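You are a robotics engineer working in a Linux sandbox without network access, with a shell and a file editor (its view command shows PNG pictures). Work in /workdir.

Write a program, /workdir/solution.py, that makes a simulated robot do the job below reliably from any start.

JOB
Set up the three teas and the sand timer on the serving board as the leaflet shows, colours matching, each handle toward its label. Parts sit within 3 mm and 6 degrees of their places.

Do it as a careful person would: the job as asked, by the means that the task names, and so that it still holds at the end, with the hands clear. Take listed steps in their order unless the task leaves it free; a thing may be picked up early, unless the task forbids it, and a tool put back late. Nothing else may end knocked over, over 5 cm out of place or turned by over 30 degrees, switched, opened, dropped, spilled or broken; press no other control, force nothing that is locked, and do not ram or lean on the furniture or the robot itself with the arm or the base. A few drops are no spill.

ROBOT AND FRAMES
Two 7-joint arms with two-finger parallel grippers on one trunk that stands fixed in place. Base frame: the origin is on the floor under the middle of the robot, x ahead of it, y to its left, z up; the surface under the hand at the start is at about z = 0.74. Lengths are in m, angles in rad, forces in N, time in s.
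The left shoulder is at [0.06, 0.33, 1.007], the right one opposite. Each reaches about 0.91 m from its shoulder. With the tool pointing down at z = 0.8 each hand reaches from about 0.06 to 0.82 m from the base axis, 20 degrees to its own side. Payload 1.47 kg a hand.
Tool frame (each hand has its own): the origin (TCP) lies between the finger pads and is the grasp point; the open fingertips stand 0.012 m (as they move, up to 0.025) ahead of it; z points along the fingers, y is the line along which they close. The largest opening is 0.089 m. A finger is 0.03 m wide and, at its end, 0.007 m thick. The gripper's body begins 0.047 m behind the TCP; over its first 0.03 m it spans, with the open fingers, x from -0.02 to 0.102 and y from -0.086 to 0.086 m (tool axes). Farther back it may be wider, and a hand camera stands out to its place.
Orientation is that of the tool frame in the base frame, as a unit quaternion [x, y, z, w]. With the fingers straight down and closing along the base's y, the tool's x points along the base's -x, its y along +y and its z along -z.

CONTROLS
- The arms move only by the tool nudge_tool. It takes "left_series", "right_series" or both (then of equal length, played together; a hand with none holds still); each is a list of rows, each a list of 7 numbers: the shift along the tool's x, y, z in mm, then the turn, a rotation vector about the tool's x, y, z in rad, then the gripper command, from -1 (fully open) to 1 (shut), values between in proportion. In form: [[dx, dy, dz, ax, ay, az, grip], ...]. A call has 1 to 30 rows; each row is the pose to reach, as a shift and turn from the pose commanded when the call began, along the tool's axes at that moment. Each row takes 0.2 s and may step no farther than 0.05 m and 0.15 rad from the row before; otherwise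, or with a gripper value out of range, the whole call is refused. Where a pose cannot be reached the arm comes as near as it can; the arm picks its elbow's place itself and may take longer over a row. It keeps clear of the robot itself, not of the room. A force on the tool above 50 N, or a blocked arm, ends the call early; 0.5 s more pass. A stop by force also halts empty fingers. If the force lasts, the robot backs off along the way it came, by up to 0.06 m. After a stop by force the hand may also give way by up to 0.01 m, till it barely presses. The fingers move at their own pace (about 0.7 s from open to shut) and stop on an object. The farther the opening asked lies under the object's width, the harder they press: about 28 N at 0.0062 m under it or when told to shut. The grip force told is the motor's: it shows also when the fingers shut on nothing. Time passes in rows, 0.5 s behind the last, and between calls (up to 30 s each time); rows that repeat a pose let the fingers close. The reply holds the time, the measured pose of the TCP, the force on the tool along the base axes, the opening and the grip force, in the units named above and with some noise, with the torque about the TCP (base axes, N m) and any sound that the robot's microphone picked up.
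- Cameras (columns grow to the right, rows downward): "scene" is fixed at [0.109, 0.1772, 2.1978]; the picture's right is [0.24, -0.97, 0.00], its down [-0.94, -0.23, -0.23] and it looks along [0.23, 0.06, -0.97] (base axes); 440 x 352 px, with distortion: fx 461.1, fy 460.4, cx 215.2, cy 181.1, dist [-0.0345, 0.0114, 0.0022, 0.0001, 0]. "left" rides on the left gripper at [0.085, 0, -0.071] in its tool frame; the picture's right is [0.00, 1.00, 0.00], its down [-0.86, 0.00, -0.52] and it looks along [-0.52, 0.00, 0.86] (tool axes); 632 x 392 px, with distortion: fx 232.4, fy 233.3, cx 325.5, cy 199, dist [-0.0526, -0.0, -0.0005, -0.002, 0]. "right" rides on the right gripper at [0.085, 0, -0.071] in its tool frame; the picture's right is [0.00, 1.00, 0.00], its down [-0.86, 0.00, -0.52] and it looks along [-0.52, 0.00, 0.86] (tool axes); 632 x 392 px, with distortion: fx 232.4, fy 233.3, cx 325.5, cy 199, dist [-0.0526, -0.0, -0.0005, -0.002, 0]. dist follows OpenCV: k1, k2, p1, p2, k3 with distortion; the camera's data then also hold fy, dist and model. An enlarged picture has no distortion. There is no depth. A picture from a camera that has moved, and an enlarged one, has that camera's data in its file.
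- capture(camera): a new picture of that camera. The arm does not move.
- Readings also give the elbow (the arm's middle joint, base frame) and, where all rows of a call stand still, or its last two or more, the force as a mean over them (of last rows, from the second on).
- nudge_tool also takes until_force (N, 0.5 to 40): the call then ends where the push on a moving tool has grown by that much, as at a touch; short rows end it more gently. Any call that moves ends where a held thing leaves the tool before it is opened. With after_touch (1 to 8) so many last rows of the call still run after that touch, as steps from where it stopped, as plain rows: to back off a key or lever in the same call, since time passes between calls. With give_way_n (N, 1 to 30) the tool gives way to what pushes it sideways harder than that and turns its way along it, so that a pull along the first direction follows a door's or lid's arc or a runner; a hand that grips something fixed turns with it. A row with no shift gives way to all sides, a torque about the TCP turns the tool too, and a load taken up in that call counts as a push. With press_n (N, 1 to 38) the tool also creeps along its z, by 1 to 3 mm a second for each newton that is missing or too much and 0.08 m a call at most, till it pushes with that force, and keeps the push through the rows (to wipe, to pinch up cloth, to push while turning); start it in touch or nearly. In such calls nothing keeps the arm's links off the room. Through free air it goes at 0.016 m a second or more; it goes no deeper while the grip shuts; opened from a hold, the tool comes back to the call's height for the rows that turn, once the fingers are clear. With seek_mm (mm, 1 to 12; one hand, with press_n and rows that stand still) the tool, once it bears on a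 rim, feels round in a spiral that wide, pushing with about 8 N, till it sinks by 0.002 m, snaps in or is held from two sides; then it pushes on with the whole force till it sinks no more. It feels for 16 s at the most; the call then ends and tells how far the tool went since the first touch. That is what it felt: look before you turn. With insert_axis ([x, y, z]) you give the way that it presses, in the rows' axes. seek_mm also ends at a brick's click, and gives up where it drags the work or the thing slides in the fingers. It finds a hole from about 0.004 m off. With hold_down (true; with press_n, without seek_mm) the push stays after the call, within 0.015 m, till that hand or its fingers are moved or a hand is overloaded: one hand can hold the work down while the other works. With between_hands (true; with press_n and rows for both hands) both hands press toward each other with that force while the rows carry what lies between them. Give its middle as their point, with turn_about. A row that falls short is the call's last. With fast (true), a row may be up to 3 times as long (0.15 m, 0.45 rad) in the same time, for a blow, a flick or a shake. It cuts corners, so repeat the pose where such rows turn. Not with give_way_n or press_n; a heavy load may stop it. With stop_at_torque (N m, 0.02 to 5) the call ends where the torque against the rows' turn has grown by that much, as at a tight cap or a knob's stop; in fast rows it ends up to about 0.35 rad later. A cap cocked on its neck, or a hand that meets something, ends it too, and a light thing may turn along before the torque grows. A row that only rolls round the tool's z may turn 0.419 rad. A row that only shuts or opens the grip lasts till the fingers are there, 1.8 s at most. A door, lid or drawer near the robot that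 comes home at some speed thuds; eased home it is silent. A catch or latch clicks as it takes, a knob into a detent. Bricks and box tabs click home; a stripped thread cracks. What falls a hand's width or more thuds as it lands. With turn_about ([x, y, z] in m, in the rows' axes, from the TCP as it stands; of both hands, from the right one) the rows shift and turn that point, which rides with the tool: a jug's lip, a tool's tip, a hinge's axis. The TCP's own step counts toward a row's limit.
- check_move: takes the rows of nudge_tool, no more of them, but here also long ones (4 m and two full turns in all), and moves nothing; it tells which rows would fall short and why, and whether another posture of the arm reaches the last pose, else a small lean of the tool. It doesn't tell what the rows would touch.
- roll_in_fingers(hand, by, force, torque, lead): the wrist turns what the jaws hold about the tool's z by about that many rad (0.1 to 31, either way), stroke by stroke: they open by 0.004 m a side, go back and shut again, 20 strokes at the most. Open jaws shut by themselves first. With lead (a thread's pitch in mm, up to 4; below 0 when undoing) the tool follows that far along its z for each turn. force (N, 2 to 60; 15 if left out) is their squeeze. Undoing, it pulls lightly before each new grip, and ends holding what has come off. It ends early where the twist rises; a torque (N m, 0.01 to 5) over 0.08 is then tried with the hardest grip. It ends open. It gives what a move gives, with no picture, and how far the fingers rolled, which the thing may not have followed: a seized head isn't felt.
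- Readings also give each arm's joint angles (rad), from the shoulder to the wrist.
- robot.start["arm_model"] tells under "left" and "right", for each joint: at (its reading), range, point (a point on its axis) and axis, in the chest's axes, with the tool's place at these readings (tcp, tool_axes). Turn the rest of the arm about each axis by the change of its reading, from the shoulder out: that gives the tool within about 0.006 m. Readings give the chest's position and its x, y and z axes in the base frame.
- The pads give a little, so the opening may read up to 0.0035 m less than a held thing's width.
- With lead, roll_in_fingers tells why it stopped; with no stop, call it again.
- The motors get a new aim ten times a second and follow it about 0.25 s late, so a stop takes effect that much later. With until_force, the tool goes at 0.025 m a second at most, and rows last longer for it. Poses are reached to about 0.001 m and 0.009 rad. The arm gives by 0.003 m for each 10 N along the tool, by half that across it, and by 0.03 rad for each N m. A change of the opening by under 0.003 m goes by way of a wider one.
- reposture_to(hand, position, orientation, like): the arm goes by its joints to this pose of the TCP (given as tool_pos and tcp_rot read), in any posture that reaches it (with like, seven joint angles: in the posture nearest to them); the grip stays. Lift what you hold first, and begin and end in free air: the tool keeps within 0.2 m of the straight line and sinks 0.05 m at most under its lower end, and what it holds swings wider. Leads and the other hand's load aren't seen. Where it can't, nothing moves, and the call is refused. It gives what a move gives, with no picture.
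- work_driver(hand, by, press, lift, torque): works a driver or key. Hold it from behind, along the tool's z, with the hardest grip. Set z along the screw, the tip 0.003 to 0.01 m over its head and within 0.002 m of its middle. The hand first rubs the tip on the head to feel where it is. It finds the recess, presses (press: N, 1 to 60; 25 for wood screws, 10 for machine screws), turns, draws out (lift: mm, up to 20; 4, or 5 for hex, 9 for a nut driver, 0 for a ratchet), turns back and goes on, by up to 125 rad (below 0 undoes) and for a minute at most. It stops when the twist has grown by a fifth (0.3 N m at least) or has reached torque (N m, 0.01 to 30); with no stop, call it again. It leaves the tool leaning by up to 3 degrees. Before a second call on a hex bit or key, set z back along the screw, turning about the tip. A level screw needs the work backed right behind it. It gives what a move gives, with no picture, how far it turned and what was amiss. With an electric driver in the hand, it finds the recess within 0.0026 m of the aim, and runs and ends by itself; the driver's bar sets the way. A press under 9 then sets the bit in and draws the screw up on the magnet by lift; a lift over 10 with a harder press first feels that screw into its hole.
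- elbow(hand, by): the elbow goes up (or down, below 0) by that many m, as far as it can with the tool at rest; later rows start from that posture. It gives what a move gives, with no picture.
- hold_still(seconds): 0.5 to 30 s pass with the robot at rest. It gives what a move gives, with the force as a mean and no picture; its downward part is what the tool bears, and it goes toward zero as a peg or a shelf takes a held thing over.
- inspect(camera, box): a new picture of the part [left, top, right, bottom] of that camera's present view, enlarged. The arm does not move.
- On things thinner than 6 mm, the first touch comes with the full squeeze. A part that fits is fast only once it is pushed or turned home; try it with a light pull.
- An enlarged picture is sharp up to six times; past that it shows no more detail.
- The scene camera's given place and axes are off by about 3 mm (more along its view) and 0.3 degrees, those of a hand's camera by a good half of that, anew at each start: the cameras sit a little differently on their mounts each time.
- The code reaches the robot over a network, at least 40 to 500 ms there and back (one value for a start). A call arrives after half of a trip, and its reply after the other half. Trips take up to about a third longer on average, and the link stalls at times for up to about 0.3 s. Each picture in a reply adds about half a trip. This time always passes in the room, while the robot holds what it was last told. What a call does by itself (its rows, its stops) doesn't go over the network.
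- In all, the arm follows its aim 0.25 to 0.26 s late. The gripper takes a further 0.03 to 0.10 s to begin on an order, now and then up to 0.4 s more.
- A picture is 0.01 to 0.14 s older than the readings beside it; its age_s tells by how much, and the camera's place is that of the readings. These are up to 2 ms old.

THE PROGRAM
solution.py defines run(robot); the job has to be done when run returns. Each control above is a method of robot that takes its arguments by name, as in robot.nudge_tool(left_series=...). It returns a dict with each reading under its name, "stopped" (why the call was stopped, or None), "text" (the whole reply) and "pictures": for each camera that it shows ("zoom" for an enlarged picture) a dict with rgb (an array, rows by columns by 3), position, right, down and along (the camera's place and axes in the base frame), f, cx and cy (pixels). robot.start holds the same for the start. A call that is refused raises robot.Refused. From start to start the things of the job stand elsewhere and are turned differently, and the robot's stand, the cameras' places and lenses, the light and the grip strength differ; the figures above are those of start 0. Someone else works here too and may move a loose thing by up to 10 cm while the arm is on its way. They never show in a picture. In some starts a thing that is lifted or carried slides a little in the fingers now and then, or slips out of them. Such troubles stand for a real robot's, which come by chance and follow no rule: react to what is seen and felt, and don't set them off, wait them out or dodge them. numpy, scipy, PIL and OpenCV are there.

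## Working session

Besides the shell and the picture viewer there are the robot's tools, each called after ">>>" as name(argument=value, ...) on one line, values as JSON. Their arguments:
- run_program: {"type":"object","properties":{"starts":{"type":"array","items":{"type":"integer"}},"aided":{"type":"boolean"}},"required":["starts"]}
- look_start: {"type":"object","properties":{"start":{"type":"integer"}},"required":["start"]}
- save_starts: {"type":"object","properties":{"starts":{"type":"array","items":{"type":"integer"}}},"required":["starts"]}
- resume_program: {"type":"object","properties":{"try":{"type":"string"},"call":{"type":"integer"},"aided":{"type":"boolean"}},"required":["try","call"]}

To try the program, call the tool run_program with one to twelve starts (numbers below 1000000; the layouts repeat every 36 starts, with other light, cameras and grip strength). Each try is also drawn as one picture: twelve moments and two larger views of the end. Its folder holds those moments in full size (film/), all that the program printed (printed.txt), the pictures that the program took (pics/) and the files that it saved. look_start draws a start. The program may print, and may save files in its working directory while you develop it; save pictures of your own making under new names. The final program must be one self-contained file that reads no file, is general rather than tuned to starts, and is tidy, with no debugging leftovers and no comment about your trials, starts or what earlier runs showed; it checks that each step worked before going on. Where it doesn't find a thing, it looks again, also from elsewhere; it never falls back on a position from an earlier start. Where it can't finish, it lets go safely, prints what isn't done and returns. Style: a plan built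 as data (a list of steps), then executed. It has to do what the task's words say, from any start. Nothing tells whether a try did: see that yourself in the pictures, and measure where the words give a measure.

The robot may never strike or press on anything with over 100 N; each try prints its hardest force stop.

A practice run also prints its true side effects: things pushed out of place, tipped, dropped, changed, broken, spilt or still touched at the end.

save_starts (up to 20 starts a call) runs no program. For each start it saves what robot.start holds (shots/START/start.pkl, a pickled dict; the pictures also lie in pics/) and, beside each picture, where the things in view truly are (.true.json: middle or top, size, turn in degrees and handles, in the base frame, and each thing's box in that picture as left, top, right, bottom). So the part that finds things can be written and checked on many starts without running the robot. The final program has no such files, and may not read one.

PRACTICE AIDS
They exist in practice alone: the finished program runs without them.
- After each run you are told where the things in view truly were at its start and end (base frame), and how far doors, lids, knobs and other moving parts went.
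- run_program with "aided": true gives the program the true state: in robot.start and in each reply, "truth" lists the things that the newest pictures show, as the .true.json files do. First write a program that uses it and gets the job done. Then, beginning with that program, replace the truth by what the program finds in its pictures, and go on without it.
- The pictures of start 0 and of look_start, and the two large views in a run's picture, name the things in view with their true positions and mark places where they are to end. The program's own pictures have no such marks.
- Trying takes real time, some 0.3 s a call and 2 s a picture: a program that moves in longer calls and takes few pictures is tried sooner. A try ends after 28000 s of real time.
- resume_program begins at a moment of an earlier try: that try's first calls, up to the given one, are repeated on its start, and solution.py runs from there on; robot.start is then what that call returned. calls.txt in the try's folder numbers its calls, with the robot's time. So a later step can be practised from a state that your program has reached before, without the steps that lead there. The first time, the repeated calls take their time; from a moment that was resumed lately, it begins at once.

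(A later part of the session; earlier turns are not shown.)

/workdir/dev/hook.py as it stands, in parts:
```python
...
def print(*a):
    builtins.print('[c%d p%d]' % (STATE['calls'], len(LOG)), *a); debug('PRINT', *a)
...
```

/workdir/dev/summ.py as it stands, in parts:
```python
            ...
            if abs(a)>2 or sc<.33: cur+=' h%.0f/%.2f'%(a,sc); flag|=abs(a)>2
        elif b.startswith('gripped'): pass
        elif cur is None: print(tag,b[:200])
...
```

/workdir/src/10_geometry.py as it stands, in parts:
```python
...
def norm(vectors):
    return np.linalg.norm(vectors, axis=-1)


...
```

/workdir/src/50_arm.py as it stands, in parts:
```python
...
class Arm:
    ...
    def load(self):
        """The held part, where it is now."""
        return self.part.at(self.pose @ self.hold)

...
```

>>> run_program(starts=[32,5,8,10,12,16,20,22], aided=true)

```text
start 32: the program ran to its end; ended at 801 s after 508 calls; force stops 0; side effects: none; picture: runs/016_start32/film.png
truly, at the start (base frame, m): serving board middle [0.564, 0.265, 0.75], turned -82.0 degrees; glass holder middle [0.708, 0.508, 0.772], turned 103.0 degrees; tea glass middle [0.864, 0.473, 0.789], turned 134.0 degrees; black strainer middle [0.689, -0.012, 0.769], turned -36.0 degrees; black strainer lid middle [0.481, 0.557, 0.753], turned 51.0 degrees; glass holder middle [0.754, 0.315, 0.772], turned 1.0 degrees; tea glass middle [0.72, 0.196, 0.789], turned 118.0 degrees; green strainer middle [0.653, 0.612, 0.769], turned 153.0 degrees; green strainer lid middle [0.406, 0.412, 0.753], turned -43.0 degrees; glass holder middle [0.744, -0.194, 0.772], turned 72.0 degrees; tea glass middle [0.453, 0.012, 0.789], turned -21.0 degrees; pink strainer middle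 [0.492, -0.227, 0.769], turned -44.0 degrees; pink strainer lid middle [0.376, 0.237, 0.753], turned -145.0 degrees; sand timer middle [0.461, -0.071, 0.778], turned 164.0 degrees
truly, at the end (base frame, m): serving board middle [0.564, 0.265, 0.75], turned -82.0 degrees; glass holder middle [0.573, 0.2, 0.784], turned -82.0 degrees; tea glass middle [0.563, 0.391, 0.817], turned 162.0 degrees; black strainer middle [0.563, 0.391, 0.85], turned 1.0 degrees; black strainer lid middle [0.564, 0.391, 0.886], turned 29.0 degrees; glass holder middle [0.561, 0.294, 0.784], turned -82.0 degrees; tea glass middle [0.588, 0.202, 0.817], turned 85.0 degrees; green strainer middle [0.577, 0.296, 0.85], turned 101.0 degrees; green strainer lid middle [0.577, 0.296, 0.886], turned -55.0 degrees; glass holder middle [0.548, 0.388, 0.784], turned -83.0 degrees; tea glass middle [0.576, 0.296, 0.817], turned -13.0 degrees; pink strainer middle [0.59, 0.202, 0.85], turned -16.0 degrees; pink strainer lid middle [0.589, 0.203, 0.886], turned -137.0 degrees; sand timer middle [0.6, 0.124, 0.79], turned 152.0 degrees

start 5: the program ran to its end; ended at 755 s after 511 calls; force stops 0; side effects: none; picture: runs/016_start5/film.png
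truly, at the start (base frame, m): serving board middle [0.595, 0.141, 0.75], turned -92.0 degrees; glass holder middle [0.61, 0.433, 0.772], turned -157.0 degrees; tea glass middle [0.468, 0.391, 0.789], turned -15.0 degrees; black strainer middle [0.771, -0.185, 0.769], turned 108.0 degrees; black strainer lid middle [0.751, 0.437, 0.753], turned -108.0 degrees; glass holder middle [0.441, 0.547, 0.772], turned 41.0 degrees; tea glass middle [0.749, 0.069, 0.789], turned -15.0 degrees; green strainer middle [0.739, 0.214, 0.769], turned -123.0 degrees; green strainer lid middle [0.397, 0.043, 0.753], turned 83.0 degrees; glass holder middle [0.689, -0.307, 0.772], turned 137.0 degrees; tea glass middle [0.495, -0.338, 0.789], turned 92.0 degrees; pink strainer middle [0.573, -0.153, 0.769], turned 177.0 degrees; pink strainer lid middle [0.436, 0.274, 0.753], turned 27.0 degrees; sand timer middle [0.472, 0.093, 0.778], turned 99.0 degrees
truly, at the end (base frame, m): serving board middle [0.595, 0.141, 0.75], turned -92.0 degrees; glass holder middle [0.599, 0.266, 0.784], turned -92.0 degrees; tea glass middle [0.615, 0.265, 0.817], turned -37.0 degrees; black strainer middle [0.616, 0.265, 0.85], turned 118.0 degrees; black strainer lid middle [0.616, 0.266, 0.886], turned -119.0 degrees; glass holder middle [0.596, 0.171, 0.784], turned -92.0 degrees; tea glass middle [0.613, 0.171, 0.817], turned -46.0 degrees; green strainer middle [0.614, 0.17, 0.85], turned -134.0 degrees; green strainer lid middle [0.613, 0.17, 0.886], turned 101.0 degrees; glass holder middle [0.594, 0.076, 0.784], turned -92.0 degrees; tea glass middle [0.609, 0.075, 0.817], turned 130.0 degrees; pink strainer middle [0.61, 0.075, 0.85], turned -164.0 degrees; pink strainer lid middle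 [0.61, 0.076, 0.886], turned 15.0 degrees; sand timer middle [0.607, -0.003, 0.79], turned 58.0 degrees

start 8: the program ran to its end; ended at 930 s after 515 calls; force stops 0; side effects: none; picture: runs/016_start8/film.png
truly, at the start (base frame, m): serving board middle [0.643, 0.145, 0.75], turned -90.0 degrees; glass holder middle [0.609, 0.427, 0.772], turned -25.0 degrees; tea glass middle [0.732, 0.637, 0.789], turned 128.0 degrees; black strainer middle [0.585, -0.104, 0.769], turned -108.0 degrees; black strainer lid middle [0.503, 0.154, 0.753], turned -5.0 degrees; glass holder middle [0.473, 0.401, 0.772], turned 2.0 degrees; tea glass middle [0.421, -0.259, 0.789], turned -45.0 degrees; green strainer middle [0.709, 0.485, 0.769], turned -9.0 degrees; green strainer lid middle [0.417, 0.121, 0.753], turned -50.0 degrees; glass holder middle [0.806, -0.123, 0.772], turned 161.0 degrees; tea glass middle [0.649, -0.212, 0.789], turned -56.0 degrees; pink strainer middle [0.502, -0.005, 0.769], turned 166.0 degrees; pink strainer lid middle [0.436, -0.098, 0.753], turned -121.0 degrees; sand timer middle [0.76, 0.02, 0.778], turned -113.0 degrees
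truly, at the end (base frame, m): serving board middle [0.643, 0.145, 0.75], turned -90.0 degrees; glass holder middle [0.644, 0.27, 0.784], turned -91.0 degrees; tea glass middle [0.66, 0.176, 0.817], turned 57.0 degrees; black strainer middle [0.658, 0.27, 0.85], turned -79.0 degrees; black strainer lid middle [0.659, 0.27, 0.886], turned 5.0 degrees; glass holder middle [0.644, 0.08, 0.784], turned -90.0 degrees; tea glass middle [0.659, 0.27, 0.817], turned 5.0 degrees; green strainer middle [0.659, 0.176, 0.85], turned -48.0 degrees; green strainer lid middle [0.659, 0.176, 0.886], turned -30.0 degrees; glass holder middle [0.644, 0.176, 0.784], turned -90.0 degrees; tea glass middle [0.66, 0.081, 0.817], turned -36.0 degrees; pink strainer middle [0.659, 0.081, 0.85], turned 175.0 degrees; pink strainer lid middle [0.659, 0.081, 0.886], turned -91.0 degrees; sand timer middle [0.658, 0.003, 0.79], turned -113.0 degrees

start 10: the program ran to its end; ended at 967 s after 504 calls; force stops 0; side effects: none; picture: runs/016_start10/film.png
truly, at the start (base frame, m): serving board middle [0.575, 0.189, 0.75], turned -86.0 degrees; glass holder middle [0.765, 0.636, 0.772], turned 56.0 degrees; tea glass middle [0.719, 0.311, 0.789], turned -15.0 degrees; black strainer middle [0.523, -0.081, 0.769], turned 122.0 degrees; black strainer lid middle [0.699, 0.438, 0.753], turned -57.0 degrees; glass holder middle [0.63, 0.554, 0.772], turned -45.0 degrees; tea glass middle [0.74, 0.048, 0.789], turned 25.0 degrees; green strainer middle [0.488, 0.497, 0.769], turned 57.0 degrees; green strainer lid middle [0.409, 0.201, 0.753], turned -175.0 degrees; glass holder middle [0.76, -0.173, 0.772], turned 104.0 degrees; tea glass middle [0.466, -0.18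, 0.789], turned 31.0 degrees; pink strainer middle [0.403, 0.047, 0.769], turned 56.0 degrees; pink strainer lid middle [0.412, 0.297, 0.753], turned 1.0 degrees; sand timer middle [0.655, -0.258, 0.778], turned 145.0 degrees
truly, at the end (base frame, m): serving board middle [0.575, 0.189, 0.75], turned -86.0 degrees; glass holder middle [0.581, 0.124, 0.784], turned -86.0 degrees; tea glass middle [0.59, 0.219, 0.817], turned -62.0 degrees; black strainer middle [0.584, 0.314, 0.85], turned 159.0 degrees; black strainer lid middle [0.585, 0.314, 0.886], turned -73.0 degrees; glass holder middle [0.568, 0.313, 0.784], turned -86.0 degrees; tea glass middle [0.596, 0.124, 0.817], turned -2.0 degrees; green strainer middle [0.589, 0.219, 0.85], turned 11.0 degrees; green strainer lid middle [0.59, 0.219, 0.886], turned -171.0 degrees; glass holder middle [0.575, 0.218, 0.784], turned -86.0 degrees; tea glass middle [0.584, 0.314, 0.817], turned 75.0 degrees; pink strainer middle [0.596, 0.125, 0.85], turned 69.0 degrees; pink strainer lid middle [0.596, 0.125, 0.886], turned -6.0 degrees; sand timer middle [0.601, 0.046, 0.79], turned 79.0 degrees

start 12: the program ran to its end; ended at 878 s after 542 calls; force stops 0; side effects: none; picture: runs/016_start12/film.png
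truly, at the start (base frame, m): serving board middle [0.589, 0.186, 0.75], turned -90.0 degrees; glass holder middle [0.584, 0.625, 0.772], turned 2.0 degrees; tea glass middle [0.81, 0.603, 0.789], turned 117.0 degrees; black strainer middle [0.549, -0.271, 0.769], turned -103.0 degrees; black strainer lid middle [0.745, 0.465, 0.753], turned -99.0 degrees; glass holder middle [0.438, 0.566, 0.772], turned 102.0 degrees; tea glass middle [0.756, -0.11, 0.789], turned 62.0 degrees; green strainer middle [0.436, 0.338, 0.769], turned 90.0 degrees; green strainer lid middle [0.411, 0.052, 0.753], turned -52.0 degrees; glass holder middle [0.561, -0.139, 0.772], turned -2.0 degrees; tea glass middle [0.445, -0.144, 0.789], turned -174.0 degrees; pink strainer middle [0.454, 0.21, 0.769], turned 3.0 degrees; pink strainer lid middle [0.583, 0.507, 0.753], turned 12.0 degrees; sand timer middle [0.476, -0.057, 0.778], turned 176.0 degrees
truly, at the end (base frame, m): serving board middle [0.589, 0.186, 0.75], turned -90.0 degrees; glass holder middle [0.591, 0.31, 0.784], turned -92.0 degrees; tea glass middle [0.606, 0.216, 0.817], turned 37.0 degrees; black strainer middle [0.608, 0.311, 0.85], turned -33.0 degrees; black strainer lid middle [0.608, 0.312, 0.886], turned -110.0 degrees; glass holder middle [0.59, 0.216, 0.784], turned -90.0 degrees; tea glass middle [0.605, 0.121, 0.817], turned 81.0 degrees; green strainer middle [0.606, 0.215, 0.85], turned 77.0 degrees; green strainer lid middle [0.606, 0.215, 0.886], turned -23.0 degrees; glass holder middle [0.59, 0.121, 0.784], turned -91.0 degrees; tea glass middle [0.607, 0.31, 0.817], turned -124.0 degrees; pink strainer middle [0.604, 0.121, 0.85], turned -7.0 degrees; pink strainer lid middle [0.604, 0.121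, 0.886], turned -29.0 degrees; sand timer middle [0.605, 0.043, 0.79], turned 156.0 degrees
[c359 p65] green strainer on ring 2: the pink strainer is not where it was

start 16: the program ran to its end; ended at 937 s after 551 calls; force stops 0; side effects: none; picture: runs/016_start16/film.png
truly, at the start (base frame, m): serving board middle [0.673, 0.205, 0.75], turned -85.0 degrees; glass holder middle [0.603, 0.636, 0.772], turned 9.0 degrees; tea glass middle [0.452, 0.431, 0.789], turned 130.0 degrees; black strainer middle [0.423, 0.037, 0.769], turned 70.0 degrees; black strainer lid middle [0.531, 0.098, 0.753], turned -158.0 degrees; glass holder middle [0.618, 0.511, 0.772], turned 25.0 degrees; tea glass middle [0.624, -0.242, 0.789], turned -104.0 degrees; green strainer middle [0.503, 0.543, 0.769], turned -68.0 degrees; green strainer lid middle [0.425, 0.329, 0.753], turned -145.0 degrees; glass holder middle [0.845, -0.177, 0.772], turned 67.0 degrees; tea glass middle [0.648, -0.045, 0.789], turned 55.0 degrees; pink strainer middle [0.517, -0.055, 0.769], turned 118.0 degrees; pink strainer lid middle [0.484, 0.211, 0.753], turned 130.0 degrees; sand timer middle [0.774, -0.089, 0.778], turned 48.0 degrees
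truly, at the end (base frame, m): serving board middle [0.673, 0.205, 0.75], turned -85.0 degrees; glass holder middle [0.663, 0.33, 0.784], turned -86.0 degrees; tea glass middle [0.677, 0.332, 0.817], turned 116.0 degrees; black strainer middle [0.677, 0.331, 0.85], turned 103.0 degrees; black strainer lid middle [0.678, 0.331, 0.886], turned -133.0 degrees; glass holder middle [0.68, 0.141, 0.784], turned -85.0 degrees; tea glass middle [0.696, 0.143, 0.817], turned -40.0 degrees; green strainer middle [0.685, 0.238, 0.85], turned -124.0 degrees; green strainer lid middle [0.686, 0.238, 0.886], turned -149.0 degrees; glass holder middle [0.671, 0.235, 0.784], turned -85.0 degrees; tea glass middle [0.686, 0.237, 0.817], turned 40.0 degrees; pink strainer middle [0.696, 0.143, 0.85], turned 144.0 degrees; pink strainer lid middle [0.696, 0.142, 0.886], turned 135.0 degrees; sand timer middle [0.702, 0.064, 0.79], turned 93.0 degrees

start 20: the program ran to its end; ended at 946 s after 532 calls; force stops 0; side effects: none; picture: runs/016_start20/film.png
truly, at the start (base frame, m): serving board middle [0.648, 0.077, 0.75], turned -89.0 degrees; glass holder middle [0.714, 0.352, 0.772], turned 151.0 degrees; tea glass middle [0.664, 0.466, 0.789], turned -2.0 degrees; black strainer middle [0.475, -0.372, 0.769], turned -154.0 degrees; black strainer lid middle [0.527, 0.362, 0.753], turned -8.0 degrees; glass holder middle [0.494, 0.465, 0.772], turned 37.0 degrees; tea glass middle [0.509, -0.227, 0.789], turned 79.0 degrees; green strainer middle [0.743, 0.557, 0.769], turned 111.0 degrees; green strainer lid middle [0.432, -0.103, 0.753], turned -163.0 degrees; glass holder middle [0.692, -0.356, 0.772], turned 169.0 degrees; tea glass middle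 [0.681, -0.159, 0.789], turned -117.0 degrees; pink strainer middle [0.447, 0.214, 0.769], turned -122.0 degrees; pink strainer lid middle [0.512, 0.114, 0.753], turned -72.0 degrees; sand timer middle [0.765, -0.109, 0.778], turned 118.0 degrees
truly, at the end (base frame, m): serving board middle [0.648, 0.077, 0.75], turned -89.0 degrees; glass holder middle [0.649, 0.107, 0.784], turned -89.0 degrees; tea glass middle [0.661, 0.203, 0.817], turned -21.0 degrees; black strainer middle [0.661, 0.202, 0.85], turned -142.0 degrees; black strainer lid middle [0.661, 0.202, 0.886], turned -16.0 degrees; glass holder middle [0.646, 0.202, 0.784], turned -89.0 degrees; tea glass middle [0.664, 0.108, 0.817], turned 80.0 degrees; green strainer middle [0.665, 0.108, 0.85], turned 62.0 degrees; green strainer lid middle [0.664, 0.108, 0.886], turned -132.0 degrees; glass holder middle [0.651, 0.013, 0.784], turned -89.0 degrees; tea glass middle [0.666, 0.013, 0.817], turned -96.0 degrees; pink strainer middle [0.665, 0.014, 0.85], turned -140.0 degrees; pink strainer lid middle [0.664, 0.014, 0.886], turned -71.0 degrees; sand timer middle [0.667, -0.064, 0.79], turned 159.0 degrees
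[c141 p26] holder on ring 2: the holder is not under the hand

start 22: the program ran to its end; ended at 821 s after 454 calls; force stops 0; side effects: none; picture: runs/016_start22/film.png
truly, at the start (base frame, m): serving board middle [0.627, 0.281, 0.75], turned -85.0 degrees; glass holder middle [0.661, 0.554, 0.772], turned 40.0 degrees; tea glass middle [0.763, 0.69, 0.789], turned 137.0 degrees; black strainer middle [0.467, 0.121, 0.769], turned -149.0 degrees; black strainer lid middle [0.51, 0.532, 0.753], turned 88.0 degrees; glass holder middle [0.477, 0.72, 0.772], turned -172.0 degrees; tea glass middle [0.737, -0.008, 0.789], turned 108.0 degrees; green strainer middle [0.406, 0.569, 0.769], turned 146.0 degrees; green strainer lid middle [0.639, 0.003, 0.753], turned -35.0 degrees; glass holder middle [0.763, -0.151, 0.772], turned -166.0 degrees; tea glass middle [0.594, -0.116, 0.789], turned 165.0 degrees; pink strainer middle [0.495, -0.151, 0.769], turned 46.0 degrees; pink strainer lid middle [0.469, 0.447, 0.753], turned 179.0 degrees; sand timer middle [0.424, 0.206, 0.778], turned -32.0 degrees
truly, at the end (base frame, m): serving board middle [0.627, 0.281, 0.75], turned -85.0 degrees; glass holder middle [0.619, 0.405, 0.784], turned -85.0 degrees; tea glass middle [0.634, 0.406, 0.817], turned 81.0 degrees; black strainer middle [0.635, 0.407, 0.85], turned -114.0 degrees; black strainer lid middle [0.634, 0.407, 0.886], turned 73.0 degrees; glass holder middle [0.626, 0.311, 0.784], turned -86.0 degrees; tea glass middle [0.649, 0.217, 0.817], turned 93.0 degrees; green strainer middle [0.642, 0.312, 0.85], turned 91.0 degrees; green strainer lid middle [0.643, 0.312, 0.886], turned -10.0 degrees; glass holder middle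 [0.633, 0.216, 0.784], turned -85.0 degrees; tea glass middle [0.642, 0.311, 0.817], turned 160.0 degrees; pink strainer middle [0.649, 0.217, 0.85], turned 71.0 degrees; pink strainer lid middle [0.649, 0.217, 0.886], turned 144.0 degrees; sand timer middle [0.655, 0.139, 0.79], turned -57.0 degrees
```

```bash
cd /workdir; sed -i "s/        elif b.startswith('gripped'): pass/        elif b.startswith('gripped'): pass\n        elif b.startswith('final'):\n            if float(b.split()[-1])<.5: print('   ',b)\n        elif b.startswith(('cpu','seek board')): pass\n        elif ' moved ' in b and float(b.split('score')[1].split()[0])>.43: pass/" dev/summ.py; python dev/summ.py 016_
```

```text
== 016_start10
c91 p16 holder 1 left c0.0 t0 H(-0.2 0.0 0.1) p0 s0.73 H(0.2 0.0 -0.8) p0 s0.65 h3/0.38 E(0.2 1.0) T(0.1 0.6 0.2) S(-0.1 0.3) 0.1deg
c120 p22 relay holder 2 right c1.9 t10 H(-0.3 0.0 0.2) p-0 s0.62 H(-0.0 -0.1 -0.6) p0 s0.60 h5/0.60 E(0.1 0.1) T(0.5 0.2 0.3)
== 016_start12
c148 p26 holder 2 left c0.5 t0 H(0.3 -0.2 0.1) p-0 s0.70 H(0.0 0.1 -0.1) p-0 s0.57 h7/0.25 E(0.2 -0.3) T(0.8 0.2 -0.0) T(0.0 0.1 -0.1) S(0.3 0.1) 0.2deg
c220 p38 glass 1 left c0.0 t0 H(0.1 0.1 0.2) p-0 s0.74 H(2.2 0.1 0.2) p0 s0.59 !T(-0.1 0.0 -0.0) tilt 1 E(1.0 0.3) T(1.0 0.1 0.3) T(-1.0 0.2 0.2) T(0.0 0.4 0.1) S(-0.1 0.1)
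c311 p56 black strainer 1 left c0.8 t25 H(0.1 0.1 -0.2) p0 s0.52 H(0.0 0.0 0.0) p0 s0.49 E(0.4 0.3) T(-0.1 0.3 -0.1) S(1.3 1.3)
c347 p62 green strainer 2 left c0.0 t0
     c352 p63 t583 pink strainer moved [-1.23  2.03] score 0.07 share 1.00
    
     c359 p65 t591 seek [('strainer', 'pink')] [0.454 0.21  0.74 ] [array([0.41, 0.23, 0.74])]
    
     c359 p65 t591 PRINT green strainer on ring 2: the pink strainer is not where it was
    
c498 p95 timer 4 left c0.0 t0 H(-0.4 -0.3 0.1) p-1 s0.64 H(0.1 0.0 0.0) p0 s0.52 E(-0.3 0.2) T(0.6 -0.2 6.1) H(-0.1 0.0 0.0) p-0 s0.53 E(-1.0 0.1) T(0.0 0.5 0.0) S(0.1 1.0)
== 016_start16
c97 p16 holder 1 left c0.0 t0 H(-0.2 -0.0 -0.1) p-0 s0.70 H(0.0 0.0 -0.0) p-0 s0.62 E(0.5 0.4) T(0.6 0.2 3.5) H(0.0 -0.0 0.0) p-0 s0.62 E(-0.3 -0.6) T(0.4 0.2 -0.2) S(0.3 0.1) 0.1deg
c284 p52 glass 3 right c0.6 t30 H(-0.2 -0.2 0.3) p-0 s0.79 H(-0.1 -0.0 -0.1) p0 s0.72 E(-0.4 -1.1) T(0.7 0.7 -0.0) T(0.9 0.2 0.1) T(-0.7 -0.5 0.2) T(0.2 0.1 0.0) S(1.2 1.2)
c441 p82 green lid 2 left c0.0 t0 H(-0.4 -0.1 -0.3) p-0 s0.58 H(-0.0 0.0 -0.1) p-0 s0.63 E(0.1 0.0) T(0.3 0.0 -0.5) S(-0.8 1.5)
c499 p94 timer 4 right c0.6 t25 H(-1.1 0.1 0.2) p-0 s0.66 !T(-0.4 -0.1 0.3) tilt 1 H(0.3 0.0 0.1) p0 s0.62 !T(-0.1 0.3 0.3) tilt 1 E(-0.4 0.0) T(-0.1 0.5 0.4) S(0.6 -0.1)
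== 016_start20
c119 p22 holder 2 left c0.4 t0
     c130 p24 t238 holder moved [3.1  1.94] score 0.09 share 1.00
    
     c141 p26 t252 seek [('holder', None)] [0.706 0.339 0.74 ] [array([0.65, 0.36, 0.74])]
    
     c141 p26 t252 PRINT holder on ring 2: the holder is not under the hand
    
c455 p86 pink lid 3 left c0.1 t5 H(-0.2 -0.1 -0.1) p-0 s0.64 H(0.2 0.1 0.1) p-0 s0.55 E(0.1 -0.8) T(-0.1 -0.2 0.3) S(-1.7 0.5)
c479 p92 timer 4 right c0.3 t15 H(0.0 -0.2 0.0) p-0 s0.65 H(-0.1 0.1 -0.1) p-0 s0.60 !T(0.3 -0.5 -0.4) tilt 1 E(-0.5 -0.1) T(-0.1 0.4 0.1) S(-0.6 0.6)
== 016_start22
== 016_start32
c126 p21 holder 1 left c0.0 t0 H(0.4 -0.0 0.2) p0 s0.60 H(0.4 0.1 -0.2) p-0 s0.54 h4/0.34 !T(0.9 -0.4 1.2) tilt 0 yaw -0.2 E(0.2 -0.5) T(0.5 -0.4 1.3) S(0.2 -0.5)
== 016_start5
c92 p16 holder 1 left c0.1 t0 H(-0.4 0.2 0.0) p-0 s0.68 H(-0.0 0.1 -0.0) p-0 s0.59 E(1.1 0.0) T(0.8 0.0 3.5) H(-0.0 -0.0 0.0) p-0 s0.61 E(-0.6 -0.5) T(-0.4 -0.0 -0.1) S(-0.1 -0.1)
c209 p35 glass 1 left c0.0 t0 H(-0.4 0.1 -0.1) p-0 s0.81 H(0.0 0.0 0.1) p-0 s0.69 E(1.5 -0.7) T(-0.1 -0.4 -0.0) S(-0.4 -0.9)
c472 p89 timer 4 left c0.0 t0 H(-0.2 -0.7 0.1) p-0 s0.59 !T(-0.4 0.2 -0.3) tilt 1 H(0.0 0.5 0.1) p-0 s0.58 !T(0.2 0.4 -0.2) tilt 1 E(0.1 -0.4) T(0.3 -0.5 0.0) S(0.1 -0.3)
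== 016_start8
c94 p16 holder 1 left c0.0 t0 h-2/0.63 H(0.1 0.2 -0.1) p-0 s0.71 H(0.1 0.1 -0.0) p-0 s0.62 E(0.8 -1.8) T(0.4 -1.1 3.9) H(-0.1 -0.0 -0.0) p-0 s0.63 E(-1.0 1.5) T(0.5 -0.1 -0.1) S(0.3 0.1) 0.3deg
c127 p23 relay holder 2 right c2.5 t25 H(-0.7 0.2 0.1) p-0 s0.54 H(0.1 0.0 -0.0) p-0 s0.49 E(-0.4 1.6) T(0.6 -0.2 0.0)
c268 p52 glass 3 right c0.1 t15 H(-0.1 -0.4 0.2) p-0 s0.83 H(0.1 0.0 -0.1) p0 s0.64 E(0.7 1.6) T(0.7 0.4 0.2) S(-0.2 0.8)
c463 p94 timer 4 right c1.0 t30 H(0.1 -0.2 0.4) p-0 s0.48 !T(1.1 -1.0 0.1) tilt 1 H(0.1 -0.1 0.1) p-0 s0.56 !T(0.3 -0.2 -0.1) tilt 1 E(0.4 -0.9) T(0.8 -0.1 0.5) S(-1.0 -0.4)
```

```bash
cd /workdir; cat > dev/judge.py <<'E'
import sys,glob,pickle,numpy as np
def rot(a): a=np.radians(a); return np.array([[np.cos(a),-np.sin(a)],[np.sin(a),np.cos(a)]])
RINGS=np.array([(-125,16),(-30,16),(65,16),(143,16)])*1e-3
def judge(T):
    b=[t for t in T if t['name']=='serving board'][0]; rings=b['centre'][:2]+RINGS@rot(b['yaw']).T
    worst=0; wa=0; n=0; bad=[]
    for t in T:
        nm=t['name']
        if nm in('serving board','tea leaflet'): continue
        c=np.array(t['centre'][:2]); z={'glass holder':.784,'tea glass':.817,'sand timer':.79}.get(nm,.886 if 'lid' in nm else .85)
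        if nm=='glass holder': c=c+rot(t['yaw'])@[0,.0153]; wa=max(wa,abs((t['yaw']-b['yaw']+180)%360-180))
        want={'black':[0],'green':[1],'pink':[2],'sand':[3]}.get(nm.split()[0],[0,1,2])
        e=np.linalg.norm(rings[want]-c,axis=1).min()*1e3; n+=1; worst=max(worst,e)
        if e>2.3 or abs(t['centre'][2]-z)>.0015 or t.get('tilt',0)>2: bad.append('%s %.1f z%.3f'%(nm,e,t['centre'][2]))
    return 'n=%d worst %.1f mm, %.0f deg %s'%(n,worst,wa,bad or '')
if __name__=='__main__':
  for d in sorted(sum([glob.glob(f'/workdir/runs/{a}*') for a in sys.argv[1:]],[])):
    L=pickle.load(open(d+'/log.pkl','rb'))['log']; T=L[-1]['truth']; T=T['things'] if isinstance(T,dict) else T
    try: print(d.split('/')[-1],judge(T))
    except Exception as e: print(d,'?',e)
E
python dev/judge.py 016_; python -c "
import pickle;L=pickle.load(open('runs/016_start8/log.pkl','rb'))['log'];print(L[-1]['truth'] if not isinstance(L[-1]['truth'],dict) else L[-1]['truth']['things'][:2])" | cut -c1-700
```

```text
016_start10 n=13 worst 2.9 mm, 0 deg ['black strainer lid 2.9 z0.886']
016_start12 n=13 worst 3.2 mm, 2 deg ['black strainer 3.0 z0.850', 'black strainer lid 3.2 z0.886']
016_start16 n=13 worst 2.2 mm, 1 deg 
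016_start20 n=13 worst 2.1 mm, 0 deg 
016_start22 n=13 worst 3.0 mm, 1 deg ['black strainer 3.0 z0.850', 'green strainer lid 2.7 z0.886']
016_start32 n=13 worst 1.6 mm, 1 deg 
016_start5 n=13 worst 2.0 mm, 0 deg 
016_start8 n=13 worst 1.4 mm, 1 deg 
[{'name': 'serving board', 'centre': [0.643, 0.145, 0.75], 'size': [0.36, 0.14, 0.02], 'yaw': -90.0, 'tilt': 0, 'foot_top_z': [0.74, 0.76]}, {'name': 'glass holder', 'centre': [0.644, 0.27, 0.784], 'size': [0.06, 0.091, 0.064], 'yaw': -91.0, 'tilt': 0, 'foot_top_z': [0.752, 0.816]}, {'name': 'tea glass', 'centre': [0.66, 0.176, 0.817], 'size': [0.058, 0.058, 0.098], 'yaw': 57.0, 'tilt': 0, 'foot_top_z': [0.768, 0.866]}, {'name': 'black strainer', 'centre': [0.658, 0.27, 0.85], 'size': [0.06, 0.06, 0.059], 'yaw': -79.0, 'tilt': 0, 'foot_top_z': [0.821, 0.88]}, {'name': 'black strainer lid', 'centre': [0.659, 0.27, 0.886], 'size': [0.054, 0.054, 0.027], 'yaw': 5.0, 'tilt': 0, 'foot_top_z': [0.
```

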